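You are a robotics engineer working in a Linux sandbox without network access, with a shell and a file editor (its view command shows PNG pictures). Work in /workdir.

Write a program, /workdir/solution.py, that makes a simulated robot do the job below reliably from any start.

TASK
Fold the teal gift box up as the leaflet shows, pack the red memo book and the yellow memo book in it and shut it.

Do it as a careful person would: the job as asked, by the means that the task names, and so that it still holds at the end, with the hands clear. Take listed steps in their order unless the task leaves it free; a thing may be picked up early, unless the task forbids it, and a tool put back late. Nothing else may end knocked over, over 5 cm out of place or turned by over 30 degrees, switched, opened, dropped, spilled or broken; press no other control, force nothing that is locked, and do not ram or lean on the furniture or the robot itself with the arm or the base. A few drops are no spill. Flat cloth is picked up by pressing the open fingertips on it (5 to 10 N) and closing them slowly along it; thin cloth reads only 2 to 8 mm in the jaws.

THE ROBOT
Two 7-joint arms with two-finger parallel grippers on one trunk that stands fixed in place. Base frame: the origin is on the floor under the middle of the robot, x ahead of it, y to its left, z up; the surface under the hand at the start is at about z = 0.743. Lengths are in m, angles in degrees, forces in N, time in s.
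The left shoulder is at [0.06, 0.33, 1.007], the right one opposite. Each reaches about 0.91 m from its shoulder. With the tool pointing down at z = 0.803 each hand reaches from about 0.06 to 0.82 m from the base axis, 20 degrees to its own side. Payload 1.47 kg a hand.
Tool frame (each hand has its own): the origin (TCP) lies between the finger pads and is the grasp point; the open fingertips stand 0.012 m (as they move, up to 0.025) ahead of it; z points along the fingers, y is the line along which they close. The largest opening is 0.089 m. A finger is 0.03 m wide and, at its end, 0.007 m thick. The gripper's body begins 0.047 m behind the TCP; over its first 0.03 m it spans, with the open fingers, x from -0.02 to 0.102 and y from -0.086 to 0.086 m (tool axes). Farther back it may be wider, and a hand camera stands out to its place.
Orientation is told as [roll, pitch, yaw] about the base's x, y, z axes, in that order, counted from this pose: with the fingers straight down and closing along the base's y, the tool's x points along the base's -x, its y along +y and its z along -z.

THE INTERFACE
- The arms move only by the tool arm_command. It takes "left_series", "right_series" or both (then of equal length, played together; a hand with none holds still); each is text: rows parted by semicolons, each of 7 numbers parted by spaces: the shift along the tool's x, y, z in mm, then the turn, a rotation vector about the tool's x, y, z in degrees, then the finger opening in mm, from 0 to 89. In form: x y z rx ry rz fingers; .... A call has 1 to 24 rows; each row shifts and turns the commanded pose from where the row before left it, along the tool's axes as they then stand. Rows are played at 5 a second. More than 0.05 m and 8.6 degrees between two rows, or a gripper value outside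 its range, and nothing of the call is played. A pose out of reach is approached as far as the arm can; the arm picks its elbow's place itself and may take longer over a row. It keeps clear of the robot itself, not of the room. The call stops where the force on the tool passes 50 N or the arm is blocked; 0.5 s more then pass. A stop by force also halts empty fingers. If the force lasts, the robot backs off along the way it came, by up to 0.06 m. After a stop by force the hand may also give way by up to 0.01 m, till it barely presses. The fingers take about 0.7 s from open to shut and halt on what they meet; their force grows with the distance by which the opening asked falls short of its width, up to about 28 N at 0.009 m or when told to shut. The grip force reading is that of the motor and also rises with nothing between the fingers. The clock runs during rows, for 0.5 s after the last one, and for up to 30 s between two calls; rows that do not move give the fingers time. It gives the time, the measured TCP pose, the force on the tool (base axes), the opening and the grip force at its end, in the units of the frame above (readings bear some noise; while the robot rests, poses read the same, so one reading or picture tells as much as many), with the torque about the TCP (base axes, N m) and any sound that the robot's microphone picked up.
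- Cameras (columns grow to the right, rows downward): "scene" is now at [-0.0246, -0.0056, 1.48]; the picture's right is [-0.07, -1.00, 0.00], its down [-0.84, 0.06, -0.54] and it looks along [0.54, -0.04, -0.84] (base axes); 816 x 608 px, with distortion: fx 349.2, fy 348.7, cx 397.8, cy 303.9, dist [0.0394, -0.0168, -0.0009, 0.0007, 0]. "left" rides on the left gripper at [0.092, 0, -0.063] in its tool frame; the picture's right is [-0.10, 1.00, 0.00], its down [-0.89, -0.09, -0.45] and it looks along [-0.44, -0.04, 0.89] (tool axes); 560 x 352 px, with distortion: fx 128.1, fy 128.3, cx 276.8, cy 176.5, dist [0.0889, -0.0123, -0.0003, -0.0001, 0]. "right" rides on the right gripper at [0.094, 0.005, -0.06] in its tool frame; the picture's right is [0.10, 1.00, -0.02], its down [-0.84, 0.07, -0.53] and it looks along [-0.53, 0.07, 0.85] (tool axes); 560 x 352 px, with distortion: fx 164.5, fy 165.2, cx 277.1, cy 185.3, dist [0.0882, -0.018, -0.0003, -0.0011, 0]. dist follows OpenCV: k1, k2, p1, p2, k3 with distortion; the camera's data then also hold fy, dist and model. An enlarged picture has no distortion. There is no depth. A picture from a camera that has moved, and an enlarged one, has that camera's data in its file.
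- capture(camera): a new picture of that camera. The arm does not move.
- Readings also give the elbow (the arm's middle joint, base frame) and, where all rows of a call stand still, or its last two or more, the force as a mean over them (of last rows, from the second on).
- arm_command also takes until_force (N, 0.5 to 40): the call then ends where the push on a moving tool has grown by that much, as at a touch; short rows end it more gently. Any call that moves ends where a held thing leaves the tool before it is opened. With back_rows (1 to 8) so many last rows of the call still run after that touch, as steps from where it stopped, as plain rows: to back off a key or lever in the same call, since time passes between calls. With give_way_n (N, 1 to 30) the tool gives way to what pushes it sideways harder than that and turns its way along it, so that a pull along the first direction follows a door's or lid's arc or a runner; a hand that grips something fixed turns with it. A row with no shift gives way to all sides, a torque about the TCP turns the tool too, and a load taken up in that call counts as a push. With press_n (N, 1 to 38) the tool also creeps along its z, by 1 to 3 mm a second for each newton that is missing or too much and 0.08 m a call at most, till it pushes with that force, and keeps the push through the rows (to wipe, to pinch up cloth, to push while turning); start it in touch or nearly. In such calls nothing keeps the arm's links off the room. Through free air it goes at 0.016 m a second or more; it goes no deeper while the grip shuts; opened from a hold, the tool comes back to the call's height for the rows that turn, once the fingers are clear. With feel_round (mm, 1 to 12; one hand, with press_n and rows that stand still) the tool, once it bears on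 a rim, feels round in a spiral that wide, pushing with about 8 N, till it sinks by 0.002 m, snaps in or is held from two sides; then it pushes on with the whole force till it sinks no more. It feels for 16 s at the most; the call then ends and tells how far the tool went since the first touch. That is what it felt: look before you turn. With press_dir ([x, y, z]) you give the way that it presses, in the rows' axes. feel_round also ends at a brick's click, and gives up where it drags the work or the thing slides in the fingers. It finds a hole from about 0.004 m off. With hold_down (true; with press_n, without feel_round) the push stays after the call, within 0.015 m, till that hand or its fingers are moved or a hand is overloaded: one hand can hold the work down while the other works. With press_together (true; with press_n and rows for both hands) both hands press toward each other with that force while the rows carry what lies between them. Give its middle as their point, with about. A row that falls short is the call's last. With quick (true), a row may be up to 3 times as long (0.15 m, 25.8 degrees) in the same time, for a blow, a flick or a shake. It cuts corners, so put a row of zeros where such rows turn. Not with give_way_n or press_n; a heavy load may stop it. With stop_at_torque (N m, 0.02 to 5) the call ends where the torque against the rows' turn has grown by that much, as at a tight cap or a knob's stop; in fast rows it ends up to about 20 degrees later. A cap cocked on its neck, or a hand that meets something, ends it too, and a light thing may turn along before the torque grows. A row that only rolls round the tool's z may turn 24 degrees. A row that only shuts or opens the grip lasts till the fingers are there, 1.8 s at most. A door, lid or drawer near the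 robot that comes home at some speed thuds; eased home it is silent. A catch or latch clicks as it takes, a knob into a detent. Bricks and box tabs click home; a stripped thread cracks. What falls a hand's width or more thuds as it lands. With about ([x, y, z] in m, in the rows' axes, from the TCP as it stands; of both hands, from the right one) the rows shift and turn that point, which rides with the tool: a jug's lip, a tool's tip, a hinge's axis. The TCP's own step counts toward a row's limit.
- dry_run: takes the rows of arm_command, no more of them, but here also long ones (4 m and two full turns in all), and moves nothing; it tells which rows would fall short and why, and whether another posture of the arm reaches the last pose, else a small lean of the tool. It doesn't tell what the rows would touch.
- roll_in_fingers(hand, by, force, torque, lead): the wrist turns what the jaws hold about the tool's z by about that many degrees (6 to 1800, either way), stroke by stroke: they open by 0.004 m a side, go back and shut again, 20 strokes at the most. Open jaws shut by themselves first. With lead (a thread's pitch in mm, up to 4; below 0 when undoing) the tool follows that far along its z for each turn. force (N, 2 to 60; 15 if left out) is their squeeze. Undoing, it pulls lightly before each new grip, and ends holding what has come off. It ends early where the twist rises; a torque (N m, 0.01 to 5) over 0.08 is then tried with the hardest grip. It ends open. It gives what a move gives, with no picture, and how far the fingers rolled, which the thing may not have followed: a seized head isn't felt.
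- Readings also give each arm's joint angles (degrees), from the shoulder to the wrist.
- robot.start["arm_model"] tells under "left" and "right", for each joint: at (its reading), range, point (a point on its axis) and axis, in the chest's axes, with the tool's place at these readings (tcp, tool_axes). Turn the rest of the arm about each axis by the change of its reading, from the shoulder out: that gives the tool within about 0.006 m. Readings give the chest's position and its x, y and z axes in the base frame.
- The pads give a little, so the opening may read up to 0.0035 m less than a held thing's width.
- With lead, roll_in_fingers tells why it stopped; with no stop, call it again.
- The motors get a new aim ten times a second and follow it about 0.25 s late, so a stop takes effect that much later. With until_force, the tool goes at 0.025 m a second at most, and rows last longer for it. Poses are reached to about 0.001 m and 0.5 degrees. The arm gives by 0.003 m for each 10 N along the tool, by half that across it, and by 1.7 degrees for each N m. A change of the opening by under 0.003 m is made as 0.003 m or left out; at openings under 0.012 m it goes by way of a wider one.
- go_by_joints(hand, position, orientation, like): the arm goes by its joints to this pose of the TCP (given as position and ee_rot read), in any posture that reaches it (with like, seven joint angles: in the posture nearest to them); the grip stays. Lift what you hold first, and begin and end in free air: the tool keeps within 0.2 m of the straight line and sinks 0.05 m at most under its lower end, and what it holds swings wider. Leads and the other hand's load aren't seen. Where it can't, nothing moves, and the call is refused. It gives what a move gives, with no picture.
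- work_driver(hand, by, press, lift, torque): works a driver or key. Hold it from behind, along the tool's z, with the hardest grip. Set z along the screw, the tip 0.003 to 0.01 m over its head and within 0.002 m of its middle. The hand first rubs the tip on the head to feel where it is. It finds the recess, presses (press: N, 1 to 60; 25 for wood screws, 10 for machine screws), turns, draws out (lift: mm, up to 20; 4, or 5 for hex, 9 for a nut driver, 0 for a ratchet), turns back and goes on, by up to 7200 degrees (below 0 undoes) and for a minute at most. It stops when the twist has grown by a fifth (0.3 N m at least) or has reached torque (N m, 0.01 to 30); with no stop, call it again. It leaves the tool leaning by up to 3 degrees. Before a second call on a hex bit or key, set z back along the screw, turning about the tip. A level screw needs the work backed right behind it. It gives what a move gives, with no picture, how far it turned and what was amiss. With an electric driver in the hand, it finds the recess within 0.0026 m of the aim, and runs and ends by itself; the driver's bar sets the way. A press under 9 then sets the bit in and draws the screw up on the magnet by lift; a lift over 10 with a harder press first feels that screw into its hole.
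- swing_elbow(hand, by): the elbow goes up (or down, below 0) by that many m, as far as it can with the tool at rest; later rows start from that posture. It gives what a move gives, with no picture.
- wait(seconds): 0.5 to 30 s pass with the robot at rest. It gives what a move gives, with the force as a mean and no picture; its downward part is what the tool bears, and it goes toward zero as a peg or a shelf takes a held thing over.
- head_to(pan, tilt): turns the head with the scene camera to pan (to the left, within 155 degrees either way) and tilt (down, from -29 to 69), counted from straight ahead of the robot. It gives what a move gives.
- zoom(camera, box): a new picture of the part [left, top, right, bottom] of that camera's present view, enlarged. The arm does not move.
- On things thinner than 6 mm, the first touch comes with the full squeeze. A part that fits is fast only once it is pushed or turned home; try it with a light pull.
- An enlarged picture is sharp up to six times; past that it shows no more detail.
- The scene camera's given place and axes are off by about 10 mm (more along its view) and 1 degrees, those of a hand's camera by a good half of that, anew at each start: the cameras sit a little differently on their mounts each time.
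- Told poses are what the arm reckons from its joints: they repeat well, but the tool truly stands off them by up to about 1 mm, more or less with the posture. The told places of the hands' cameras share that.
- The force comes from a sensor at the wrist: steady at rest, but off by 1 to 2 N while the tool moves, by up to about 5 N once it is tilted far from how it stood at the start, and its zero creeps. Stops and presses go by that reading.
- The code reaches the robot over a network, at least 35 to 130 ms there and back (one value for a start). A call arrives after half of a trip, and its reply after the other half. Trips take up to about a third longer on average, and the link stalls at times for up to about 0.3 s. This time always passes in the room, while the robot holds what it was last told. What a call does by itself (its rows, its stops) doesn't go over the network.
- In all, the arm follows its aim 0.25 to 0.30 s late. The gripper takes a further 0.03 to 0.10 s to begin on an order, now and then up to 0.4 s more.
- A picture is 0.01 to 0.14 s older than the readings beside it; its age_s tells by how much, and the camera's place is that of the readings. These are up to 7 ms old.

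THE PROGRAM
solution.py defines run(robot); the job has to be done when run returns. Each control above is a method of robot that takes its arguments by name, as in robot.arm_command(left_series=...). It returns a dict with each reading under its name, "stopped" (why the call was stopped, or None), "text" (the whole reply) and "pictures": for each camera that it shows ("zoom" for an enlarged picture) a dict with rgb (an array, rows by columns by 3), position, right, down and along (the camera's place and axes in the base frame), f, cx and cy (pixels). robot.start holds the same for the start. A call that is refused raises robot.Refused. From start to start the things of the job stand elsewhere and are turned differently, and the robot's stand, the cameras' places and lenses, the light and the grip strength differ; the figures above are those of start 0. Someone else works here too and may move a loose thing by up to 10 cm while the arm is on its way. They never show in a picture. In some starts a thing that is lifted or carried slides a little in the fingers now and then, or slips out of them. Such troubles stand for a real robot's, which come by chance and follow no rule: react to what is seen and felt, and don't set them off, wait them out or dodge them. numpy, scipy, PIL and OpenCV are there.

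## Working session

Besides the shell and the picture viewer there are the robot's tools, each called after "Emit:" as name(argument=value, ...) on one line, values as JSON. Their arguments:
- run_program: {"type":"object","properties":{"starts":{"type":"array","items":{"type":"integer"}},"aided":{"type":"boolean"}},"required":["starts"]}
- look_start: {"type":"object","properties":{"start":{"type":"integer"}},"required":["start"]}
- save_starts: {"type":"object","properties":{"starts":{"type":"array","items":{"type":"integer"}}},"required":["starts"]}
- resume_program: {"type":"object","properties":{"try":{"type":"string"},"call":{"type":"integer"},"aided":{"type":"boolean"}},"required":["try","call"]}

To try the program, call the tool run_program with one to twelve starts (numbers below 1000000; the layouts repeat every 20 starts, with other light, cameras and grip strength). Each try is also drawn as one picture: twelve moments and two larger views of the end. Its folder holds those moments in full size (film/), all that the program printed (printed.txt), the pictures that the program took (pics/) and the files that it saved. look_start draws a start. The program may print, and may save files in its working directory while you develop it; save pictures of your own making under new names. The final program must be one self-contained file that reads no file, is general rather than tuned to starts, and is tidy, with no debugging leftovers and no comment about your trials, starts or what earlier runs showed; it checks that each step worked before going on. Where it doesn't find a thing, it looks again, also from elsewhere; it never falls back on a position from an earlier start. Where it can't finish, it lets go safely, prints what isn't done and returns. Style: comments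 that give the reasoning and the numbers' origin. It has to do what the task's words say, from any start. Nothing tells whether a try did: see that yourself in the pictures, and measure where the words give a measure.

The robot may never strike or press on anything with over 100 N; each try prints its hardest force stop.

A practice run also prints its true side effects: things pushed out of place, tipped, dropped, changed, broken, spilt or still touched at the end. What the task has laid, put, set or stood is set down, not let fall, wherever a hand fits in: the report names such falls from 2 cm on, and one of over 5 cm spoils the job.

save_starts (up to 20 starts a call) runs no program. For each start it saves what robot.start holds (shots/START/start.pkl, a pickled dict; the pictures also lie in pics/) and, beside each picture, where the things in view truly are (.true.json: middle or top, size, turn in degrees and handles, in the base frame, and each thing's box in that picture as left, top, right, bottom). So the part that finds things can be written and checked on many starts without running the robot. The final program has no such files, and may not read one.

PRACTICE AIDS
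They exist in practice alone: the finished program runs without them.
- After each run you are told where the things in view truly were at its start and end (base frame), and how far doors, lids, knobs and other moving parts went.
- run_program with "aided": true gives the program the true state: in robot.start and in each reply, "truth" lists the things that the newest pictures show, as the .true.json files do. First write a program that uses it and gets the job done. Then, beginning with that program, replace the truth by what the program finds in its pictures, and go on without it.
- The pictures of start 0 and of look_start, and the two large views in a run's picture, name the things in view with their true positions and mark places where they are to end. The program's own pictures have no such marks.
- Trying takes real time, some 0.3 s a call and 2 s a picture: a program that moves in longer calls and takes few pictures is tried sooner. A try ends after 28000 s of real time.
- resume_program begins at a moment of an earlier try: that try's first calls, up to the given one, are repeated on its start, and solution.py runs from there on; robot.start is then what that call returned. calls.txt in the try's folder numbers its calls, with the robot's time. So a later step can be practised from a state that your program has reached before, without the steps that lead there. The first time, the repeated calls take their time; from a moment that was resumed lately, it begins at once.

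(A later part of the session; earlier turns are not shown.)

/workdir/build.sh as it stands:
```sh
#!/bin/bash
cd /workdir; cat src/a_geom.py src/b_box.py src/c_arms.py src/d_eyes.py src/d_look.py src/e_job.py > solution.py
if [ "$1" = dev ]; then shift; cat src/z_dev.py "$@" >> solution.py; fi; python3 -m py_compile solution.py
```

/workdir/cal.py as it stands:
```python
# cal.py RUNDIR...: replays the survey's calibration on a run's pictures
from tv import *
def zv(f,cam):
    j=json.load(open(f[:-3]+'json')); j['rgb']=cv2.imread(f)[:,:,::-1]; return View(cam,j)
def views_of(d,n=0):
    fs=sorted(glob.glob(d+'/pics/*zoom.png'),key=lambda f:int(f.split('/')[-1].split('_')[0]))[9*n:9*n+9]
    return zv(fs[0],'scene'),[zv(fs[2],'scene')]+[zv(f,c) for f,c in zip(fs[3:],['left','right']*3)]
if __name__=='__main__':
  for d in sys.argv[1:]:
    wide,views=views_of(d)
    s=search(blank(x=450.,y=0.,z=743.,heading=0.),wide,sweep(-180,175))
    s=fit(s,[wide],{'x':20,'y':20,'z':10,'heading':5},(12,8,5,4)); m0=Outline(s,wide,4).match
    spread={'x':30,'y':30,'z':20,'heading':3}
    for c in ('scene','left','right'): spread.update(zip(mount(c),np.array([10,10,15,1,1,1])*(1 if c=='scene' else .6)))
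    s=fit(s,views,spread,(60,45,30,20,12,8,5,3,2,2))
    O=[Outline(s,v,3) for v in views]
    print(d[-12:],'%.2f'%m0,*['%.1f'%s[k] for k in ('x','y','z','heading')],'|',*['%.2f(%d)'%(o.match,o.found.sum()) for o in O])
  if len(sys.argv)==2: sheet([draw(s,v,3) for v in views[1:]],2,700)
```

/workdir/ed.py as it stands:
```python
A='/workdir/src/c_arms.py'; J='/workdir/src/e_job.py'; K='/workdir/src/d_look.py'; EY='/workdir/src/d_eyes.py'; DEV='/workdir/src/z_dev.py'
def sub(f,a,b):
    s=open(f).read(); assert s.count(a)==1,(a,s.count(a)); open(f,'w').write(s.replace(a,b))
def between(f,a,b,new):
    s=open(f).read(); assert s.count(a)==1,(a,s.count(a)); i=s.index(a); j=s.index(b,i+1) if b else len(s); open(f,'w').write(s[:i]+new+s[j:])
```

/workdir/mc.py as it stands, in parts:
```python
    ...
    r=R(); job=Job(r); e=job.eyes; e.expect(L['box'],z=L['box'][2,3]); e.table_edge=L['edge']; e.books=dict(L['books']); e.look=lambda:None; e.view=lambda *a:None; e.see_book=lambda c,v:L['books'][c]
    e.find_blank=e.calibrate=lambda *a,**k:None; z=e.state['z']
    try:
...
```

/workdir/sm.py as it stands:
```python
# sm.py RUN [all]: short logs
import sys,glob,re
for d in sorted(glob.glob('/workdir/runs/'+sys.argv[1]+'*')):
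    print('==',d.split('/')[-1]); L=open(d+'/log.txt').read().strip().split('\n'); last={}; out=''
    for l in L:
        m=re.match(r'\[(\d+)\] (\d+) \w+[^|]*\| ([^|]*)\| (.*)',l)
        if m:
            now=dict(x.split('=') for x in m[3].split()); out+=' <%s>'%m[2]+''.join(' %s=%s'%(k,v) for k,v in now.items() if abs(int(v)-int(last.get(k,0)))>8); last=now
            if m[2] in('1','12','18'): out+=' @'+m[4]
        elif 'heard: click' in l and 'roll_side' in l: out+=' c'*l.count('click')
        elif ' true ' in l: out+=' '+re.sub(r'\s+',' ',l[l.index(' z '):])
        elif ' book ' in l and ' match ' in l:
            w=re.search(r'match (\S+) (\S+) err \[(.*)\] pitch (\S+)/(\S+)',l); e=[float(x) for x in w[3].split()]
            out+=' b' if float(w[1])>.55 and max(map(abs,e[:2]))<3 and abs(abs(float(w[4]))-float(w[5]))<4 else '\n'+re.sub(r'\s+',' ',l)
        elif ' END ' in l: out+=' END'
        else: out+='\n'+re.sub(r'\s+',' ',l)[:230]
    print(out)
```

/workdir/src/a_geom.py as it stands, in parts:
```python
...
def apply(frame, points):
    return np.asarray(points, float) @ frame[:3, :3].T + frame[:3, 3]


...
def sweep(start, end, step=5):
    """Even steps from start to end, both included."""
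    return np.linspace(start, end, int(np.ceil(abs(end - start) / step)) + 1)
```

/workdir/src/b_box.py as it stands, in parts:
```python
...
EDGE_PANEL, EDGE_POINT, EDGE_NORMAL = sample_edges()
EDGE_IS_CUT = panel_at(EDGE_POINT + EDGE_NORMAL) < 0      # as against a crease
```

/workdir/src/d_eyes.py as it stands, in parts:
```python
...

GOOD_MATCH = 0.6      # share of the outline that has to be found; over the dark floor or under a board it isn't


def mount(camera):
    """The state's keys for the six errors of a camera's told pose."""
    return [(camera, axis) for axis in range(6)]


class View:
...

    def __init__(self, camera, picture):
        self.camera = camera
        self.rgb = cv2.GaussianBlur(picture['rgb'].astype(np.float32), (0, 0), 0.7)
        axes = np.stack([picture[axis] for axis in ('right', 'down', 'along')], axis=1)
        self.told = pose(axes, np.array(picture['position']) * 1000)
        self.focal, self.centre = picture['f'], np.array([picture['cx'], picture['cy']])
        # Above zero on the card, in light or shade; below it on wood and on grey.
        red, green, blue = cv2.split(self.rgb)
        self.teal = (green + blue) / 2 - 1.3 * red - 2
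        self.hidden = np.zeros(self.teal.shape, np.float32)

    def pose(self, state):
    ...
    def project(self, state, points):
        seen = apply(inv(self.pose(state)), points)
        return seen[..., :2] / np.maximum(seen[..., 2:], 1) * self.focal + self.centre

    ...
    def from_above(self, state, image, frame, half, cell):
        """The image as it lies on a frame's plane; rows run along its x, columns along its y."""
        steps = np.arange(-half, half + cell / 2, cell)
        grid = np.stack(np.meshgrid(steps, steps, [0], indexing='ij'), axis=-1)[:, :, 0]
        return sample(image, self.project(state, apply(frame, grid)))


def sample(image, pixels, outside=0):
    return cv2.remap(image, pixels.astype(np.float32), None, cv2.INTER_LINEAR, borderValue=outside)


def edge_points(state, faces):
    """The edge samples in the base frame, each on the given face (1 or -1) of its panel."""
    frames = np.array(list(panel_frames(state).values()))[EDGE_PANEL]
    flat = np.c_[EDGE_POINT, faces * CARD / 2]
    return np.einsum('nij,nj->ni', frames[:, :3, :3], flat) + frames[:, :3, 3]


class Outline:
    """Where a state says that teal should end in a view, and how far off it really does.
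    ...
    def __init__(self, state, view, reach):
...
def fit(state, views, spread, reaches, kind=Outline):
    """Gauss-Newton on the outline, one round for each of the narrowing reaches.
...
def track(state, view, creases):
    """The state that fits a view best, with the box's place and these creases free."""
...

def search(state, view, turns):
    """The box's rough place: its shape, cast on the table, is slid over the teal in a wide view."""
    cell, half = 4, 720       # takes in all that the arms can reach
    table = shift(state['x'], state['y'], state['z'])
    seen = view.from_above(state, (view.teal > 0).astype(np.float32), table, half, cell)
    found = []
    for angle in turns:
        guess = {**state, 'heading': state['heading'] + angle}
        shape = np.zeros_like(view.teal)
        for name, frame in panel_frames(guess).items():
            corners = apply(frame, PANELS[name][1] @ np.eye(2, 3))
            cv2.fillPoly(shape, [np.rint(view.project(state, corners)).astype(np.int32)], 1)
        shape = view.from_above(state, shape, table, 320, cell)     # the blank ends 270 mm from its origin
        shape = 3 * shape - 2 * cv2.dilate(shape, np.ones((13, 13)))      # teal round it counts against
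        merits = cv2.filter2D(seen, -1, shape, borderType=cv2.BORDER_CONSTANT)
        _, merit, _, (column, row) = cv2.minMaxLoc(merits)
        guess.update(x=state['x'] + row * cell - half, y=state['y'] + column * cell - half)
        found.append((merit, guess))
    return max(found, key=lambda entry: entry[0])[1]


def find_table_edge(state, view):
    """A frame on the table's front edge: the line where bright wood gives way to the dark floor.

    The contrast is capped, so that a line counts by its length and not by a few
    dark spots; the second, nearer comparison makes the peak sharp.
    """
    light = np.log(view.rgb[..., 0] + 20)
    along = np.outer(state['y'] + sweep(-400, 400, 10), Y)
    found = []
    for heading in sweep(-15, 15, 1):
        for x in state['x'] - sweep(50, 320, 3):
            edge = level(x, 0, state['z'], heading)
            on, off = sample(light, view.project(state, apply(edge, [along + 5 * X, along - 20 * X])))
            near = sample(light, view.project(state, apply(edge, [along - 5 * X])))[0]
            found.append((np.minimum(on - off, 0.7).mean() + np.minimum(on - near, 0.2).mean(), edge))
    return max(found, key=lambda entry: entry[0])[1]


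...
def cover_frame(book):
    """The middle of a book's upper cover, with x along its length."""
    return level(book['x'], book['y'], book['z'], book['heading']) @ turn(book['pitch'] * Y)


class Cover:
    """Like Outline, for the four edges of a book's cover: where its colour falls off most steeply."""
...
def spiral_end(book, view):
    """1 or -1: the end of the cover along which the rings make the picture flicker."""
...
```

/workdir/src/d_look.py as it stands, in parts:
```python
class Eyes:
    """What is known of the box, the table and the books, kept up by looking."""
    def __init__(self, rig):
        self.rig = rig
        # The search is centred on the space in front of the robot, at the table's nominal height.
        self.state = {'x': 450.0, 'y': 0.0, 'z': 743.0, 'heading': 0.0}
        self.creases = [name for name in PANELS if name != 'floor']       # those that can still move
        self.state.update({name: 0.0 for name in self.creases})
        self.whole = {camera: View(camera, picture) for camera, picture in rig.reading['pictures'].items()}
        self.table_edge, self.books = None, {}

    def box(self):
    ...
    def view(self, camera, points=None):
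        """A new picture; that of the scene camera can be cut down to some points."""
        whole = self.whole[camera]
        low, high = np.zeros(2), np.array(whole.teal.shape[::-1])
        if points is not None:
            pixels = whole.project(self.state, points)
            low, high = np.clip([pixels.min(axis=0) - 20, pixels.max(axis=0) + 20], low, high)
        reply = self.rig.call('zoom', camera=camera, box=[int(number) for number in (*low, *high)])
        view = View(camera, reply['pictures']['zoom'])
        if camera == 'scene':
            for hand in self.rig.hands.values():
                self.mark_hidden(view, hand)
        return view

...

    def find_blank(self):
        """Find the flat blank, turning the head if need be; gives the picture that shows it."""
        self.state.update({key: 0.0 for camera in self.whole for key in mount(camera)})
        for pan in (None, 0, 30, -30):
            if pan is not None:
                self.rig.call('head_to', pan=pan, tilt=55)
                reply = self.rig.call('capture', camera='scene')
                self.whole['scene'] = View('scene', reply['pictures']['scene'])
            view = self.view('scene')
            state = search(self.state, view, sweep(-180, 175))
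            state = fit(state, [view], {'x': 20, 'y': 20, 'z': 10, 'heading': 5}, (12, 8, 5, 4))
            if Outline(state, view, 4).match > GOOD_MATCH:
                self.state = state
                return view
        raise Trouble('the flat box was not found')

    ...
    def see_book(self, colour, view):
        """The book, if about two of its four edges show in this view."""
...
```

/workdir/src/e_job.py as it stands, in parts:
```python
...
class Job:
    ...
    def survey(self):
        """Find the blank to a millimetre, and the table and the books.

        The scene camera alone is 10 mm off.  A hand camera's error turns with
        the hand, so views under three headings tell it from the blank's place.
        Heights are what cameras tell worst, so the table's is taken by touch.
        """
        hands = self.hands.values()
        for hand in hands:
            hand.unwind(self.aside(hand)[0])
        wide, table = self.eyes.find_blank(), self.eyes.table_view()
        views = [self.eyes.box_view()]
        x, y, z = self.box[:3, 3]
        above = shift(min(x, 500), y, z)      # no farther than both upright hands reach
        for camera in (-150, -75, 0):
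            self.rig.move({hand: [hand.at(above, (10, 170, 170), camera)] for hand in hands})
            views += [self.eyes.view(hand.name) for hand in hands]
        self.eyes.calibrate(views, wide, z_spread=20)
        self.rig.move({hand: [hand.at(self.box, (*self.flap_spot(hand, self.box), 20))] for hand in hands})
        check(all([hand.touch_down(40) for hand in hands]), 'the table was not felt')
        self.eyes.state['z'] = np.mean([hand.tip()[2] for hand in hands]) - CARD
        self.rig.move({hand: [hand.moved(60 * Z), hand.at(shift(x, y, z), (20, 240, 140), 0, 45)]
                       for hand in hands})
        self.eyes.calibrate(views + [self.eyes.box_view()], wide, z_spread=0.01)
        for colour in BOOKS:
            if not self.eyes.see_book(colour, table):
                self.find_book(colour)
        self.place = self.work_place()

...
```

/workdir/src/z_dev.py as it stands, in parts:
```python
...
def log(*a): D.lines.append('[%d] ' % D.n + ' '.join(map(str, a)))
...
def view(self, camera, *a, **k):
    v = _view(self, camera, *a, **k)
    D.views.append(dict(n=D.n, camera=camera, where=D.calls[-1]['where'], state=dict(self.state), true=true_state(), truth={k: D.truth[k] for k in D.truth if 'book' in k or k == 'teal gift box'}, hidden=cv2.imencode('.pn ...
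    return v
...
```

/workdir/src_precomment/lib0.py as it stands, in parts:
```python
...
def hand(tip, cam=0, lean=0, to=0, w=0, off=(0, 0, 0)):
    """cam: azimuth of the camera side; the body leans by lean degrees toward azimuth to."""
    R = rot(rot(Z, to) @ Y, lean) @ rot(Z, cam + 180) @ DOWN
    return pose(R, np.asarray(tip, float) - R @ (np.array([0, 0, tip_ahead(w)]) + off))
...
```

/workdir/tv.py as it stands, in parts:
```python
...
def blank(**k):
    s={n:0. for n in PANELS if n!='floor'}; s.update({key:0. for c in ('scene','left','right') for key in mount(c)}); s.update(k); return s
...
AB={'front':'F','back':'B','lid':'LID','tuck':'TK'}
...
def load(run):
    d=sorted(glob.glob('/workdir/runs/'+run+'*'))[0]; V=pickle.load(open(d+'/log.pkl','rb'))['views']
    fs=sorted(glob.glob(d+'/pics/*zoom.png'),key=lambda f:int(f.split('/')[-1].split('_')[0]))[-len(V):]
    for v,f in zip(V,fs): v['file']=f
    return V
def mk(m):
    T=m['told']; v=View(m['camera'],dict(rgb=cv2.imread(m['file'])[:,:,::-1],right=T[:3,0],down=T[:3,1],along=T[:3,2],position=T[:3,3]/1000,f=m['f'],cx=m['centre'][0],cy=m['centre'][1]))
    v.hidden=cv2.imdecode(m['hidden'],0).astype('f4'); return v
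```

```bash
cd /workdir && python3 - <<'E'
from ed import *
sub(EY,'''    def __init__(self, camera, picture):
''','''    def __init__(self, camera, picture, gains=1):
''')
sub(EY,'''        # Above zero on the card, in light or shade; below it on wood and on grey.
        red, green, blue = cv2.split(self.rgb)
        self.teal = (green + blue) / 2 - 1.3 * red - 2
        self.hidden = np.zeros(self.teal.shape, np.float32)
''','''        self.hidden = np.zeros(self.rgb.shape[:2], np.float32)
        self.amplify(gains)

    def amplify(self, gains):
        self.rgb *= np.float32(gains)
        # Above zero on the card, in light or shade; below it on wood and on grey.
        red, green, blue = cv2.split(self.rgb)
        self.teal = (green + blue) / 2 - 1.3 * red - 2
''')
sub(EY,'''    """The box's rough place: its shape, cast on the table, is slid over the teal in a wide view."""
''','''    """The box's rough place: its shape, cast on the table, is slid over a wide view.

    It lies where the tint within it most exceeds that in a 24 mm ring round it.
    A colour cast adds the same to both.
    """
''')
sub(EY,'''    seen = view.from_above(state, (view.teal > 0).astype(np.float32), table, half, cell)
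''','''    red, green, blue = cv2.split(np.log(view.rgb + DARK))
    seen = view.from_above(state, (green + blue) / 2 - red, table, half, cell)
''')
sub(EY,'''        shape = 3 * shape - 2 * cv2.dilate(shape, np.ones((13, 13)))      # teal round it counts against
        merits = cv2.filter2D(seen, -1, shape, borderType=cv2.BORDER_CONSTANT)
''','''        ring = cv2.dilate(shape, np.ones((13, 13))) - shape
        kernel = shape / (shape.sum() + 1) - ring / (ring.sum() + 1)
        merits = cv2.filter2D(seen, -1, kernel, borderType=cv2.BORDER_CONSTANT)
''')
sub(EY,'''np.log(view.rgb[..., 0] + 20)''','''np.log(view.rgb[..., 0] + DARK)''')
sub(EY,'''over the dark floor or under a board it isn't
''','''over the dark floor or under a board it isn't
TEAL = (0.53, 1, 1)   # the card's red, green and blue under neutral light
DARK = 20             # added before a logarithm, which would blow up the grain of dark pixels
''')
sub(K,'''        self.table_edge, self.books = None, {}
''','''        self.gains = {camera: np.ones(3) for camera in self.whole}
        self.table_edge, self.books = None, {}
''')
sub(K,'''reply['pictures']['zoom'])''','''reply['pictures']['zoom'], self.gains[camera])''')
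sub(K,'''    def find_blank(self):
''','''    def balance(self, state, view):
        """Take the colour cast out of this view and the camera's later ones, with the card as the sample.

        The creases lie well within the blank, so a rough place is enough.
        """
        pixels = view.project(state, edge_points(state, 0 * EDGE_PANEL)[~EDGE_IS_CUT])
        colours = [colour for colour in sample(view.rgb, pixels[None])[0] if colour.all()]
        if colours:
            card, before = np.median(colours, axis=0), self.gains[view.camera]
            # What needs more than a factor of two isn't the card.
            self.gains[view.camera] = np.clip(before * TEAL * card[1] / card, 0.5, 2)
            view.amplify(self.gains[view.camera] / before)

    def find_blank(self):
''')
sub(K,'''            state = search(self.state, view, sweep(-180, 175))
''','''            state = search(self.state, view, sweep(-180, 175))
            self.balance(state, view)
''')
sub(J,'''            views += [self.eyes.view(hand.name) for hand in hands]
''','''            for hand in hands:
                views.append(self.eyes.view(hand.name))
                self.eyes.balance(self.eyes.state, views[-1])
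''')
E
cat > cal2.py <<'E'
# replays the survey with the colour balance, also under artificial casts
from cal import *
S=pickle.load(open('surveys.pkl','rb')); rng=np.random.default_rng(0)
for n,(d,s0) in list(S.items())[int(sys.argv[1])::2]:
    line='%4d'%n
    for cast in ((1,1,1),(1.4,1,.75),(.7,1,1.3)):
        wide,views=views_of(d); e=Eyes.__new__(Eyes); e.gains={c:np.ones(3) for c in ('scene','left','right')}
        for v in [wide]+views: v.amplify(cast); v.rgb=np.minimum(v.rgb,255); v.amplify(1)
        s=search(blank(x=450.,y=0.,z=743.,heading=0.),wide,sweep(-180,175)); e.balance(s,wide)
        s=fit(s,[wide],{'x':20,'y':20,'z':10,'heading':5},(12,8,5,4)); m0=Outline(s,wide,4).match
        for v in views:
            v.amplify(e.gains[v.camera])
            if v.camera!='scene': e.balance(s,v)
        spread={'x':30,'y':30,'z':20,'heading':3}
        for c in ('scene','left','right'): spread.update(zip(mount(c),np.array([10,10,15,1,1,1])*(1 if c=='scene' else .6)))
        s=fit(s,views,spread,(60,45,30,20,12,8,5,3,2,2))
        line+=' | %.2f %.2f d %.1f g %.2f'%(m0,min(Outline(s,v,3).match for v in views),max(abs(s[k]-s0[k]) for k in ('x','y','z','heading')),e.gains['right'][0]*cast[0])
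    print(line)
E
(python3 cal2.py 0 > c0.txt & python3 cal2.py 1 > c1.txt; wait); cat c0.txt c1.txt
```

```text
  15 | 0.99 0.99 d 0.2 g 1.22 | 0.99 0.99 d 0.2 g 1.22 | 0.99 0.99 d 0.2 g 1.22
   4 | 0.98 0.99 d 0.0 g 0.88 | 0.98 0.99 d 0.0 g 0.89 | 0.98 0.99 d 0.0 g 0.88
  24 | 0.97 0.99 d 0.1 g 1.12 | 0.97 0.99 d 0.0 g 1.12 | 0.97 0.99 d 0.1 g 1.12
  29 | 0.97 0.97 d 0.1 g 1.07 | 0.97 0.97 d 1.2 g 1.08 | 0.97 0.97 d 0.1 g 1.07
  33 | 0.97 0.99 d 0.0 g 1.10 | 0.97 0.99 d 0.0 g 1.10 | 0.97 0.99 d 0.0 g 1.10
  38 | 0.97 0.89 d 0.2 g 0.86 | 0.97 0.89 d 0.3 g 0.86 | 0.97 0.89 d 0.2 g 0.86
  40 | 0.97 0.99 d 0.1 g 0.95 | 0.97 0.99 d 0.1 g 0.95 | 0.97 0.99 d 0.1 g 0.95
  42 | 0.97 0.99 d 0.1 g 0.86 | 0.97 0.99 d 0.1 g 0.86 | 0.97 0.99 d 0.1 g 0.86
  46 | 0.97 1.00 d 0.0 g 1.02 | 0.97 1.00 d 0.0 g 1.02 | 0.97 1.00 d 0.0 g 1.02
  48 | 0.98 0.98 d 0.0 g 0.92 | 0.98 0.98 d 0.1 g 0.92 | 0.98 0.98 d 0.0 g 0.92
  50 | 0.97 0.99 d 0.0 g 1.00 | 0.97 0.99 d 0.0 g 1.00 | 0.97 0.99 d 0.0 g 1.00
  54 | 0.97 0.98 d 0.0 g 1.00 | 0.97 0.98 d 0.0 g 1.00 | 0.97 0.98 d 0.0 g 1.00
  60 | 0.99 0.96 d 0.0 g 0.93 | 0.99 0.96 d 0.0 g 0.93 | 0.99 0.96 d 0.0 g 0.93
  62 | 0.97 0.99 d 0.0 g 0.95 | 0.97 0.99 d 0.0 g 0.95 | 0.97 0.99 d 0.0 g 0.95
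 100 | 0.97 0.95 d 0.0 g 0.94 | 0.97 0.95 d 1.2 g 0.95 | 0.97 0.95 d 0.0 g 0.94
 102 | 0.98 0.98 d 0.2 g 0.91 | 0.98 0.97 d 0.4 g 0.91 | 0.98 0.98 d 0.2 g 0.91
 104 | 0.99 0.99 d 0.1 g 1.00 | 0.99 0.99 d 0.6 g 1.00 | 0.99 0.99 d 0.1 g 1.00
 106 | 0.98 1.00 d 0.0 g 0.99 | 0.98 1.00 d 0.5 g 0.99 | 0.98 1.00 d 0.0 g 0.99
 109 | 0.94 0.94 d 0.2 g 0.97 | 0.93 0.94 d 0.9 g 0.97 | 0.94 0.94 d 0.2 g 0.97
 113 | 0.98 0.99 d 0.0 g 1.04 | 0.98 0.99 d 0.0 g 1.04 | 0.98 0.99 d 0.0 g 1.04
  19 | 0.98 0.93 d 0.0 g 0.85 | 0.98 0.93 d 0.0 g 0.85 | 0.98 0.93 d 0.0 g 0.85
   5 | 0.94 0.88 d 0.0 g 1.22 | 0.94 0.88 d 0.0 g 1.22 | 0.94 0.88 d 0.0 g 1.22
  25 | 0.94 0.87 d 0.1 g 1.13 | 0.94 0.87 d 0.1 g 1.13 | 0.94 0.87 d 0.1 g 1.13
  31 | 0.91 0.91 d 0.0 g 0.83 | 0.90 0.91 d 0.5 g 0.82 | 0.91 0.91 d 0.0 g 0.83
  36 | 0.97 0.99 d 0.1 g 0.91 | 0.97 0.99 d 0.1 g 0.91 | 0.97 0.99 d 0.1 g 0.91
  39 | 0.96 0.94 d 0.1 g 1.02 | 0.96 0.94 d 0.2 g 1.02 | 0.96 0.94 d 0.1 g 1.02
  41 | 0.90 0.94 d 0.1 g 1.00 | 0.90 0.93 d 0.1 g 1.00 | 0.90 0.94 d 0.1 g 1.00
  43 | 0.97 0.99 d 0.0 g 1.00 | 0.97 0.99 d 0.4 g 1.00 | 0.97 0.99 d 0.0 g 1.00
  47 | 0.99 0.98 d 0.0 g 1.01 | 0.99 0.99 d 1.7 g 1.00 | 0.99 0.98 d 0.1 g 1.01
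  49 | 0.94 0.93 d 0.0 g 1.01 | 0.94 0.94 d 0.1 g 1.01 | 0.94 0.93 d 0.0 g 1.01
  51 | 0.91 0.92 d 0.0 g 0.95 | 0.91 0.92 d 0.1 g 0.95 | 0.91 0.92 d 0.0 g 0.95
  57 | 0.97 0.99 d 0.1 g 0.98 | 0.97 0.99 d 0.1 g 0.98 | 0.97 0.99 d 0.1 g 0.98
  61 | 0.87 0.94 d 0.1 g 0.90 | 0.87 0.94 d 0.1 g 0.90 | 0.87 0.94 d 0.1 g 0.90
  68 | 0.98 0.99 d 0.0 g 1.12 | 0.98 0.99 d 0.0 g 1.12 | 0.98 0.99 d 0.0 g 1.12
 101 | 0.99 0.98 d 0.0 g 0.98 | 0.99 0.98 d 0.6 g 0.98 | 0.99 0.98 d 0.1 g 0.98
 103 | 0.97 0.99 d 0.0 g 0.92 | 0.97 0.99 d 0.0 g 0.92 | 0.97 0.99 d 0.0 g 0.92
 105 | 0.93 0.87 d 0.1 g 0.76 | 0.93 0.87 d 0.1 g 0.76 | 0.93 0.87 d 0.1 g 0.76
 107 | 0.97 0.99 d 0.0 g 0.91 | 0.97 0.98 d 0.6 g 0.91 | 0.97 0.99 d 0.0 g 0.91
 111 | 0.93 0.93 d 0.1 g 1.03 | 0.92 0.93 d 0.2 g 1.04 | 0.93 0.93 d 0.1 g 1.03
 118 | 0.97 0.87 d 0.1 g 0.99 | 0.97 0.87 d 0.1 g 0.99 | 0.97 0.87 d 0.1 g 0.99
```

```bash
cd /workdir && cat > cal3.py <<'E'
# with the colour balance: search on folded states, tracking against truth, books against truth
from cal import *
import os
rng=np.random.default_rng(0)
for d in sorted(glob.glob('runs/07[34]_start*'))[int(sys.argv[1])::2]:
    V=load(d[5:]); e=Eyes.__new__(Eyes); e.gains={c:np.ones(3) for c in ('scene','left','right')}; e.books={}
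    s0=V[3]['state']
    def bv(m):
        v=mk(m); v.amplify(e.gains[v.camera]); return v
    for m in [V[0]]+V[3:9]: e.balance(s0,bv(m))
    se=[];te=[];mm=[]
    for m in [m for m in V if 'after' in m]:
        v=bv(m); a=m['after']
        s=search({**a,'x':a['x']+rng.uniform(-80,80),'y':a['y']+rng.uniform(-80,80),'heading':a['heading']+rng.uniform(-30,30)},v,sweep(-60,60))
        se.append((np.hypot(s['x']-a['x'],s['y']-a['y']),abs(s['heading']-a['heading']))); mm.append(Outline(a,v,2).match)
    line='%s search %s minmatch %.2f'%(d[5:],np.max(se,0),min(mm))
    e.state=[m for m in V if 'after' in m][0]['state']
    for c in ('red','yellow'):
        b=e.see_book(c,bv(V[1])); t=V[1]['truth'][c+' memo book']
        line+=' %s %.0f m%.2f'%(c[0],np.hypot(b['x']-t['centre'][0]*1000,b['y']-t['centre'][1]*1000),Cover(b,bv(V[1]),4).match)
    P=[m for m in V if 'pick_book' in m['where'][-1]]
    for m1,m2 in zip(P[::2],P[1::2]):
        tip=m2['hands'][-1][0][:3,3]; c=min(e.books,key=lambda c:np.hypot(e.books[c]['x']-tip[0],e.books[c]['y']-tip[1])); r=[]
        for f in mk,bv:
            vs=[f(m1),f(m2)]; b=fit(e.books[c],vs,{'x':6,'y':6,'z':5,'heading':5,'length':4,'width':3},(10,7,5,3),Cover)
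            sp=spiral_end(b,vs[0]); t=m1['truth'][c+' memo book']
            r.append('%.2f/%.1f'%(min(Cover(b,v,4).match for v in vs),np.linalg.norm((apply(cover_frame(b),(sp*4,0,0))-np.array(t['centre'])*1000)[:2])))
        line+=' | '+c[0]+' '+' '.join(r)
    print(line)
E
(python3 cal3.py 0 > c0.txt 2>&1 & python3 cal3.py 1 > c1.txt 2>&1; wait); cat c0.txt c1.txt
```

```text
073_start40 search [42.8  8.1] minmatch 0.91 r 5 m1.00 y 6 m1.00 | r 1.00/0.4 1.00/0.5 | r 1.00/0.7 1.00/0.8 | y 1.00/1.4 1.00/1.4
073_start42 search [25.4  3.6] minmatch 0.90 r 6 m1.00 y 3 m1.00 | r 1.00/2.2 0.96/2.3 | y 1.00/1.7 1.00/1.7
073_start46 search [24.4  4.3] minmatch 0.93 r 7 m1.00 y 3 m1.00 | r 1.00/1.7 1.00/1.6 | y 0.00/0.8 0.02/0.8 | r 0.04/351.3 0.04/351.2
073_start48 search [13.2  4.8] minmatch 0.87 r 4 m1.00 y 5 m1.00 | r 1.00/0.6 1.00/0.6 | y 1.00/0.6 1.00/0.7
073_start50 search [18.1  3.5] minmatch 0.91 r 4 m1.00 y 5 m1.00 | r 1.00/1.2 1.00/1.2 | y 0.94/1.4 0.94/1.4
073_start54 search [13.8  3.9] minmatch 0.91 r 6 m1.00 y 3 m1.00 | r 0.92/1.1 0.92/1.0 | y 1.00/0.1 1.00/0.3
074_start60 search [23.9  4.2] minmatch 0.88 r 4 m1.00 y 5 m1.00 | r 1.00/1.2 1.00/1.2 | y 1.00/1.1 1.00/1.1
074_start62 search [29.4  9.7] minmatch 0.91 r 4 m1.00 y 5 m1.00 | r 1.00/1.3 1.00/1.2 | y 1.00/1.1 1.00/1.1
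073_start41 search [34.6  9. ] minmatch 0.89 r 6 m1.00 y 3 m1.00 | r 1.00/0.4 1.00/0.4 | y 1.00/0.8 1.00/0.7
073_start43 search [19.4  2.7] minmatch 0.91 r 7 m1.00 y 3 m1.00 | r 1.00/2.3 1.00/2.3 | y 1.00/0.6 1.00/0.6
073_start47 search [29.4  6.8] minmatch 0.87 r 7 m1.00 y 6 m1.00 | r 0.83/1.5 0.83/1.8 | y 0.81/1.3 0.71/0.5
073_start49 search [25.7  4.7] minmatch 0.89 r 5 m1.00 y 4 m0.79 | r 1.00/0.9 1.00/0.7 | r 1.00/0.2 1.00/0.2 | y 0.77/0.7 0.77/0.9
073_start51 search [22.   3.5] minmatch 0.88 r 7 m1.00 y 4 m1.00 | r 0.92/1.7 0.94/1.6 | y 0.94/0.8 0.94/0.8
073_start57 search [20.1  3.8] minmatch 0.93 r 5 m1.00 y 4 m1.00 | r 1.00/1.0 0.98/1.0 | y 0.83/0.6 0.79/0.6
074_start61 search [33.6  9. ] minmatch 0.83 r 7 m1.00 y 3 m1.00 | r 0.98/1.4 0.92/1.0 | r 1.00/1.5 0.92/1.3 | y 1.00/0.7 1.00/0.7
074_start68 search [32.1  5. ] minmatch 0.89 r 5 m1.00 y 4 m1.00 | r 1.00/1.6 1.00/1.7 | y 0.92/1.4 0.94/1.5
```

```bash
cd /workdir && cat > cal4.py <<'E'
from cal import *
new=search; s=open('src_bak075/d_eyes.py').read(); exec(s[s.index('def search'):s.index('def find_table_edge')]); old=search
rng=np.random.default_rng(0); R=[]
for d in sorted(glob.glob('runs/07[34]_start*'))[int(sys.argv[1])::4]:
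    V=load(d[5:])
    for m in [m for m in V if 'after' in m][::2]:
        v=mk(m); a=m['after']; cr=[k for k in AB if a[k]!=90]
        g={**a,'x':a['x']+rng.uniform(-70,70),'y':a['y']+rng.uniform(-70,70),'heading':a['heading']+rng.uniform(-30,30)}; r=[]
        for f in old,new:
            s=f(g,v,sweep(-60,60)); t=track(s,v,cr)
            r+=[np.hypot(s['x']-a['x'],s['y']-a['y']),np.hypot(t['x']-a['x'],t['y']-a['y'])]
        R.append(r)
R=np.array(R); print(len(R),np.percentile(R,[50,90,100],axis=0),(R>3).sum(0)[1::2])
E
(python3 cal4.py 0 > c0.txt 2>&1 & python3 cal4.py 1 > c1.txt 2>&1; wait); cat c0.txt c1.txt
```

```text
69 [[ 5.1  0.   5.9  0. ]
 [13.1  0.1 12.6  0.1]
 [54.8 45.8 46.  33.9]] [2 2]
73 [[ 5.8  0.   5.6  0. ]
 [14.8  0.5 14.6  0.5]
 [34.4 34.2 34.4 34.2]] [4 3]
```

```bash
cd /workdir && sed -i 's/e.find_blank=e.calibrate=/e.balance=e.find_blank=e.calibrate=/' fp.py mc.py reach.py && ./build.sh dev
```

```text
(no output)
```

Emit:
run_program(starts=[100,118,105], aided=true)

```text
start 100: the program ran to its end; ended at 696 s after 273 calls; force stops 0; side effects: none; picture: runs/077_start100/film.png
truly, at the start (base frame, m): teal gift box middle [0.419, 0.203, 0.744], turned -116.0 degrees; red memo book middle [0.577, -0.137, 0.761], turned 35.0 degrees; teal gift box inside top [0.422, 0.202, 0.745], turned -116.0 degrees; yellow memo book middle [0.475, -0.228, 0.761], turned 73.0 degrees; stock board middle [0.521, -0.196, 0.748], turned 133.0 degrees; teal gift box front wall middle [0.345, 0.239, 0.744], turned to 0.0 degrees (shut 90.0, open 0.0); teal gift box left outer wall middle [0.467, 0.302, 0.744], turned to -0.0 degrees (shut 90.0, open 0.0); teal gift box back wall middle [0.493, 0.168, 0.744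], turned to -0.0 degrees (shut 90.0, open 0.0); teal gift box left front ear middle [0.391, 0.33, 0.744], turned to -0.0 degrees (shut 90.0, open 0.0); teal gift box right lid wing middle [0.526, 0.047, 0.744], turned to 0.0 degrees (shut 90.0, open 0.0); teal gift box right outer wall middle [0.371, 0.105, 0.744], turned to -0.0 degrees (shut 90.0, open 0.0); teal gift box right front ear middle [0.302, 0.147, 0.744], turned to -0.0 degrees (shut 90.0, open 0.0); teal gift box left wall top middle [0.48, 0.33, 0.744], turned to 0.0 degrees (shut 90.0, open 0.0); teal gift box left back ear middle [0.535, 0.26, 0.744], turned to 0.0 degrees (shut 90.0, open 0.0); teal gift box right back ear middle [0.446, 0.077, 0.744], turned to 0.0 degrees (shut 90.0, open 0.0); teal gift box right wall top middle [0.357, 0.077, 0.744], turned to 0.0 degrees (shut 90.0, open 0.0)
truly, at the end (base frame, m): teal gift box middle [0.416, 0.108, 0.744], turned -87.0 degrees; red memo book middle [0.418, 0.108, 0.754], turned 93.0 degrees; teal gift box inside top [0.42, 0.108, 0.745], turned -87.0 degrees; yellow memo book middle [0.419, 0.108, 0.77], turned 92.0 degrees; stock board middle [0.521, -0.196, 0.748], turned 133.0 degrees; teal gift box right wall top middle [0.42, 0.029, 0.801], turned to 91.5 degrees (shut 90.0, open 0.0); teal gift box right outer wall middle [0.42, 0.027, 0.773], turned to 89.6 degrees (shut 90.0, open 0.0); teal gift box right inner wall middle [0.42, 0.032, 0.773], turned to 88.5 degrees (shut 90.0, open 0.0); teal gift box right front ear middle [0.39, 0.028, 0.772], turned to 89.5 degrees (shut 90.0, open 0.0); teal gift box right back ear middle [0.45, 0.031, 0.771], turned to 89.5 degrees (shut 90.0, open 0.0); teal gift box right lid wing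 middle [0.419, 0.04, 0.779], turned to 102.4 degrees (shut 90.0, open 0.0); teal gift box left wall top middle [0.412, 0.186, 0.801], turned to 93.8 degrees (shut 90.0, open 0.0); teal gift box left outer wall middle [0.412, 0.189, 0.773], turned to 89.5 degrees (shut 90.0, open 0.0); teal gift box left front ear middle [0.382, 0.185, 0.772], turned to 89.5 degrees (shut 90.0, open 0.0); teal gift box left inner wall middle [0.412, 0.184, 0.773], turned to 85.5 degrees (shut 90.0, open 0.0); teal gift box left back ear middle [0.442, 0.188, 0.771], turned to 89.5 degrees (shut 90.0, open 0.0)
truly, parts that move: teal gift box front wall turns from 90 (shut) to 0 (open) degrees: 0 at the start, -58.2 to 146.5 on the way, 89.4 at the end; teal gift box left outer wall turns from 90 (shut) to 0 (open) degrees: -0 at the start, -2.1 to 92.8 on the way, 89.5 at the end; teal gift box back wall turns from 90 (shut) to 0 (open) degrees: -0 at the start, -0 to 142.5 on the way, 90.8 at the end; teal gift box left front ear turns from 90 (shut) to 0 (open) degrees: -0 at the start, -11.4 to 143.2 on the way, 89.5 at the end; teal gift box right lid wing turns from 90 (shut) to 0 (open) degrees: 0 at the start, 0 to 172 on the way, 102.4 at the end; teal gift box right outer wall turns from 90 (shut) to 0 (open) degrees: -0 at the start, -2.2 to 90.6 on the way, 89.6 at the end; teal gift box right front ear turns from 90 (shut) to 0 (open) degrees: -0 at the start, -11.5 to 144 on the way, 89.5 at the end; teal gift box left wall top turns from 90 (shut) to 0 (open) degrees: 0 at the start, -0.4 to 95.3 on the way, 93.8 at the end
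[273] END LFE=90 LBE=90 LO=90 LT=94 LI=86 RFE=90 RBE=90 RO=90 RT=92 RI=88 RW=102 | 416 108 3.0

start 118: the program ran to its end; ended at 887 s after 354 calls; force stops 0; side effects: none; picture: runs/077_start118/film.png
truly, at the start (base frame, m): teal gift box middle [0.591, 0.187, 0.736], turned -63.0 degrees; red memo book middle [0.595, -0.119, 0.751], turned -10.0 degrees; teal gift box inside top [0.595, 0.189, 0.737], turned -63.0 degrees; yellow memo book middle [0.667, -0.193, 0.751], turned 130.0 degrees; teal gift box left front ear middle [0.473, 0.242, 0.736], turned to -0.0 degrees (shut 90.0, open 0.0); teal gift box front wall middle [0.518, 0.15, 0.736], turned to 0.0 degrees (shut 90.0, open 0.0); teal gift box left outer wall middle [0.542, 0.285, 0.736], turned to -0.0 degrees (shut 90.0, open 0.0); teal gift box left wall top middle [0.528, 0.312, 0.736], turned to 0.0 degrees (shut 90.0, open 0.0); teal gift box left inner wall middle [0.514, 0.339, 0.736], turned to 0.0 degrees (shut 90.0, open 0.0); teal gift box right front ear middle [0.566, 0.06, 0.736], turned to -0.0 degrees (shut 90.0, open 0.0); teal gift box left back ear middle [0.617, 0.314, 0.736], turned to 0.0 degrees (shut 90.0, open 0.0); teal gift box right outer wall middle [0.641, 0.09, 0.736], turned to -0.0 degrees (shut 90.0, open 0.0); teal gift box back wall middle [0.664, 0.224, 0.736], turned to -0.0 degrees (shut 90.0, open 0.0); teal gift box right wall top middle [0.655, 0.062, 0.736], turned to 0.0 degrees (shut 90.0, open 0.0); teal gift box right inner wall middle [0.668, 0.035, 0.736], turned to 0.0 degrees (shut 90.0, open 0.0); teal gift box right back ear middle [0.709, 0.133, 0.736], turned to 0.0 degrees (shut 90.0, open 0.0)
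truly, at the end (base frame, m): teal gift box middle [0.523, 0.146, 0.736], turned -92.0 degrees; red memo book middle [0.523, 0.146, 0.744], turned 88.0 degrees; teal gift box inside top [0.527, 0.146, 0.737], turned -92.0 degrees; yellow memo book middle [0.527, 0.146, 0.76], turned -92.0 degrees; teal gift box right wall top middle [0.521, 0.067, 0.793], turned to 90.1 degrees (shut 90.0, open 0.0); stock board middle [0.63, -0.158, 0.739], turned 46.0 degrees; teal gift box right outer wall middle [0.521, 0.065, 0.764], turned to 89.6 degrees (shut 90.0, open 0.0); teal gift box right front ear middle [0.49, 0.068, 0.763], turned to 89.5 degrees (shut 90.0, open 0.0); teal gift box right inner wall middle [0.521, 0.07, 0.765], turned to 89.9 degrees (shut 90.0, open 0.0); teal gift box right back ear middle [0.55, 0.067, 0.762], turned to 89.5 degrees (shut 90.0, open 0.0); teal gift box right lid wing middle [0.521, 0.078, 0.77], turned to 102.4 degrees (shut 90.0, open 0.0); teal gift box left wall top middle [0.525, 0.225, 0.793], turned to 89.9 degrees (shut 90.0, open 0.0); teal gift box left outer wall middle [0.525, 0.227, 0.764], turned to 89.5 degrees (shut 90.0, open 0.0); teal gift box left inner wall middle [0.525, 0.222, 0.765], turned to 89.4 degrees (shut 90.0, open 0.0); teal gift box left front ear middle [0.495, 0.225, 0.763], turned to 89.5 degrees (shut 90.0, open 0.0); teal gift box left back ear middle [0.555, 0.224, 0.762], turned to 89.5 degrees (shut 90.0, open 0.0)
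truly, parts that move: teal gift box left front ear turns from 90 (shut) to 0 (open) degrees: -0 at the start, -10.6 to 144 on the way, 89.5 at the end; teal gift box front wall turns from 90 (shut) to 0 (open) degrees: 0 at the start, -57.7 to 146.2 on the way, 89.4 at the end; teal gift box left outer wall turns from 90 (shut) to 0 (open) degrees: -0 at the start, -2.1 to 93.5 on the way, 89.5 at the end; teal gift box left wall top turns from 90 (shut) to 0 (open) degrees: 0 at the start, -0.5 to 92.5 on the way, 89.9 at the end; teal gift box left inner wall turns from 90 (shut) to 0 (open) degrees: 0 at the start, 0 to 101.2 on the way, 89.4 at the end; teal gift box right front ear turns from 90 (shut) to 0 (open) degrees: -0 at the start, -10.6 to 147.5 on the way, 89.5 at the end; teal gift box left back ear turns from 90 (shut) to 0 (open) degrees: 0 at the start, 0 to 137.5 on the way, 89.5 at the end; teal gift box right outer wall turns from 90 (shut) to 0 (open) degrees: -0 at the start, -3.3 to 90.8 on the way, 89.6 at the end
[354] END LFE=90 LBE=90 LO=90 LT=90 LI=89 RFE=90 RBE=90 RO=90 RT=90 RI=90 RW=102 | 523 146 -2.0

start 105: the program ran to its end; ended at 711 s after 275 calls; force stops 0; side effects: none; picture: runs/077_start105/film.png
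truly, at the start (base frame, m): teal gift box middle [0.396, 0.057, 0.746], turned -112.0 degrees; red memo book middle [0.535, -0.161, 0.763], turned 20.0 degrees; teal gift box inside top [0.4, 0.056, 0.747], turned -112.0 degrees; yellow memo book middle [0.489, -0.253, 0.762], turned 35.0 degrees; teal gift box left outer wall middle [0.437, 0.159, 0.746], turned to -0.0 degrees (shut 90.0, open 0.0); teal gift box left wall top middle [0.448, 0.188, 0.746], turned to 0.0 degrees (shut 90.0, open 0.0); teal gift box left inner wall middle [0.46, 0.216, 0.746], turned to 0.0 degrees (shut 90.0, open 0.0); teal gift box left back ear middle [0.508, 0.122, 0.746], turned to -0.0 degrees (shut 90.0, open 0.0); teal gift box left front ear middle [0.359, 0.182, 0.746], turned to 0.0 degrees (shut 90.0, open 0.0); teal gift box back wall middle [0.472, 0.027, 0.746], turned to -0.0 degrees (shut 90.0, open 0.0); teal gift box front wall middle [0.32, 0.088, 0.746], turned to 0.0 degrees (shut 90.0, open 0.0); stock board middle [0.52, -0.193, 0.75], turned -29.0 degrees; teal gift box left lid wing middle [0.583, 0.083, 0.746], turned to -0.0 degrees (shut 90.0, open 0.0); teal gift box right inner wall middle [0.332, -0.101, 0.746], turned to 0.0 degrees (shut 90.0, open 0.0); teal gift box right back ear middle [0.432, -0.067, 0.746], turned to -0.0 degrees (shut 90.0, open 0.0); teal gift box right wall top middle [0.343, -0.073, 0.746], turned to 0.0 degrees (shut 90.0, open 0.0)
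truly, at the end (base frame, m): teal gift box middle [0.418, 0.106, 0.746], turned -89.0 degrees; red memo book middle [0.419, 0.106, 0.755], turned 90.0 degrees; teal gift box inside top [0.422, 0.106, 0.747], turned -89.0 degrees; yellow memo book middle [0.42, 0.106, 0.771], turned 90.0 degrees; stock board middle [0.522, -0.193, 0.749], turned -30.0 degrees; teal gift box right wall top middle [0.419, 0.027, 0.803], turned to 93.8 degrees (shut 90.0, open 0.0); teal gift box right outer wall middle [0.419, 0.025, 0.775], turned to 89.6 degrees (shut 90.0, open 0.0); teal gift box right inner wall middle [0.419, 0.03, 0.775], turned to 86.2 degrees (shut 90.0, open 0.0); teal gift box right front ear middle [0.389, 0.027, 0.773], turned to 89.5 degrees (shut 90.0, open 0.0); teal gift box right back ear middle [0.449, 0.028, 0.773], turned to 89.5 degrees (shut 90.0, open 0.0); teal gift box right lid wing middle [0.419, 0.038, 0.78], turned to 102.4 degrees (shut 90.0, open 0.0); teal gift box left wall top middle [0.417, 0.185, 0.803], turned to 89.9 degrees (shut 90.0, open 0.0); teal gift box left outer wall middle [0.417, 0.187, 0.775], turned to 89.5 degrees (shut 90.0, open 0.0); teal gift box left front ear middle [0.387, 0.184, 0.773], turned to 89.5 degrees (shut 90.0, open 0.0); teal gift box left inner wall middle [0.417, 0.182, 0.775], turned to 89.3 degrees (shut 90.0, open 0.0); teal gift box left back ear middle [0.447, 0.185, 0.773], turned to 89.5 degrees (shut 90.0, open 0.0)
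truly, parts that move: teal gift box left outer wall turns from 90 (shut) to 0 (open) degrees: -0 at the start, -1.9 to 93.5 on the way, 89.5 at the end; teal gift box left wall top turns from 90 (shut) to 0 (open) degrees: 0 at the start, -0.4 to 90.9 on the way, 89.9 at the end; teal gift box left inner wall turns from 90 (shut) to 0 (open) degrees: 0 at the start, 0 to 102.5 on the way, 89.3 at the end; teal gift box left back ear turns from 90 (shut) to 0 (open) degrees: -0 at the start, -0 to 137.6 on the way, 89.5 at the end; teal gift box left front ear turns from 90 (shut) to 0 (open) degrees: 0 at the start, -11.3 to 145 on the way, 89.5 at the end; teal gift box back wall turns from 90 (shut) to 0 (open) degrees: -0 at the start, -0 to 142.4 on the way, 90 at the end; teal gift box front wall turns from 90 (shut) to 0 (open) degrees: 0 at the start, -59.7 to 146.5 on the way, 89.4 at the end; teal gift box left lid wing turns from 90 (shut) to 0 (open) degrees: -0 at the start, -1.7 to 171.3 on the way, 101.9 at the end
[275] END LFE=90 LBE=90 LO=90 LT=90 LI=89 RFE=90 RBE=90 RO=90 RT=94 RI=86 RW=102 | 418 106 1.0
```

```bash
cd /workdir && python3 sm.py 076
```

```text
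(no output)
```

```bash
cd /workdir && python3 sm.py 077; for r in 075 077; do awk '{printf "%s",substr($4,1,1)} END{print ""}' runs/${r}_start100/calls.txt; done
```

```text
== 077_start100
 <0>  z 743.9 [0.744, 0.746] place [410.2 144.3] 4.0 <1> @413 147 3.4 t=59 <2> F=34 <3> F=52 B=68 <4> F=87 <5> LFE=83 <6> LBE=77 <7> RFE=84 <8> RBE=81 <9> RO=49 <10> LO=51 c c <11> B=87 c c <12> @418 110 3.9 t=482 b b b <13> b b
[227] book the book does no match 1.00 0.67 err [-3.6 0.4 6.8] pitch 0/0 w 56.9/57  <14> <15> RW=102 <16> TK=68 <17> LW=102 <18> LID=91 TK=85 @416 109 2.6 t=696 END
== 077_start105
 <0>  z 745.4 [0.745, 0.747] place [415.5 130.8] 2.0 <1> @419 128 -1.0 t=68 <2> F=34 <3> F=52 B=67 <4> F=87 <5> LFE=84 <6> B=76 LBE=79 <7> RFE=84 <8> RBE=79 <9> RO=50
[134] look 1 RBE 86/78
[143] look 1 RBE 86/78 <10> LO=51 c c
[162] look 1 RO 49/43 <11> B=87 c c <12> @421 109 1.2 t=498 b b b <13> b b b <14> <15> RW=102 <16> TK=68 <17> LW=103 <18> LID=91 TK=85 @418 107 0.7 t=711 END
== 077_start118
 <0>  z 735.0 [0.735, 0.737] place [591.4 222.6] -3.0 <1> @593 223 -2.3 t=62 <2> F=35
[58] STOP ['crease_back:1208', 'hold:956'] stopped in row 4 (right hand): the arm was blocked; the commanded pose is now the measured
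[58] TROUBLE ['crease_back:1208', 'hold:956'] the arm stopped: stopped in row 4 (right hand): the arm was blocked; the commanded pose is now the measured on F=89 | 558 225 -12.0
[89] STOP ['crease_back:1208', 'hold:956'] stopped in row 4 (right hand): the arm was blocked; the commanded pose is now the measured
[89] TROUBLE ['crease_back:1208', 'hold:956'] the arm stopped: stopped in row 4 (right hand): the arm was blocked; the commanded pose is now the measured on F=89 | 516 231 -8.0
[113] STOP ['crease_back:1208', 'hold:956'] stopped in row 4 (right hand): the arm was blocked; the commanded pose is now the measured
[113] TROUBLE ['crease_back:1208', 'hold:956'] the arm stopped: stopped in row 4 (right hand): the arm was blocked; the commanded pose is now the measured on F=89 | 507 232 -5.0 <3> F=52 B=66 <4> F=87 <5> LFE=85 <6> B=75 LBE=79 <7> RFE=86 <8> RBE=79 <9> RO=49 <10> LO=52 c c <11> B=88 c c <12> @521 111 -4.1 t=665 b b b <13> b b b <14> <15> RW=102 <16> TK=67 <17> LW=97 <18> LID=92 TK=88 @523 147 -1.5 t=887 END
ggzzzazzazzazzaaaazaaaaaaazaaaaaazaaaazaaaaaaazaaaaaaaaaazaaaazaaaaaaaaaaazaawaaaaaaaaazaazaawazaaawazaaawazaaaazaaaazaaawazaaawazaaaaaawazaaaazaazaaaaaawazazaawaaaawaaawaaaazaaazaazazaaawaaawaaaazazazaaaazazaaaaazazaaaazaaazazazaaaaazazaaaazaaaazaaawazaawazaaazaaaazaaawazaaaaaaaawaaawaz
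ggzzzazzazzazzaaaazaaaaaaazaaaaaazaaaazaaaaaaaazaaaaaaaaaaazaawaaaaaaaaazaazaawazaaawazaaawazaaaazaaaazaaawazaaawazaaaaaawazaaaazaazaaaaaawazazaawaaaawaaawaaaazaaazaazazaaawaaawaaaazazazaaaazazaaaaazazaaaazaaazazazaaaaazazaaaazaaaazaaawazaawazaaazaaaazaaawazaaaaaaaawaaawaz
```

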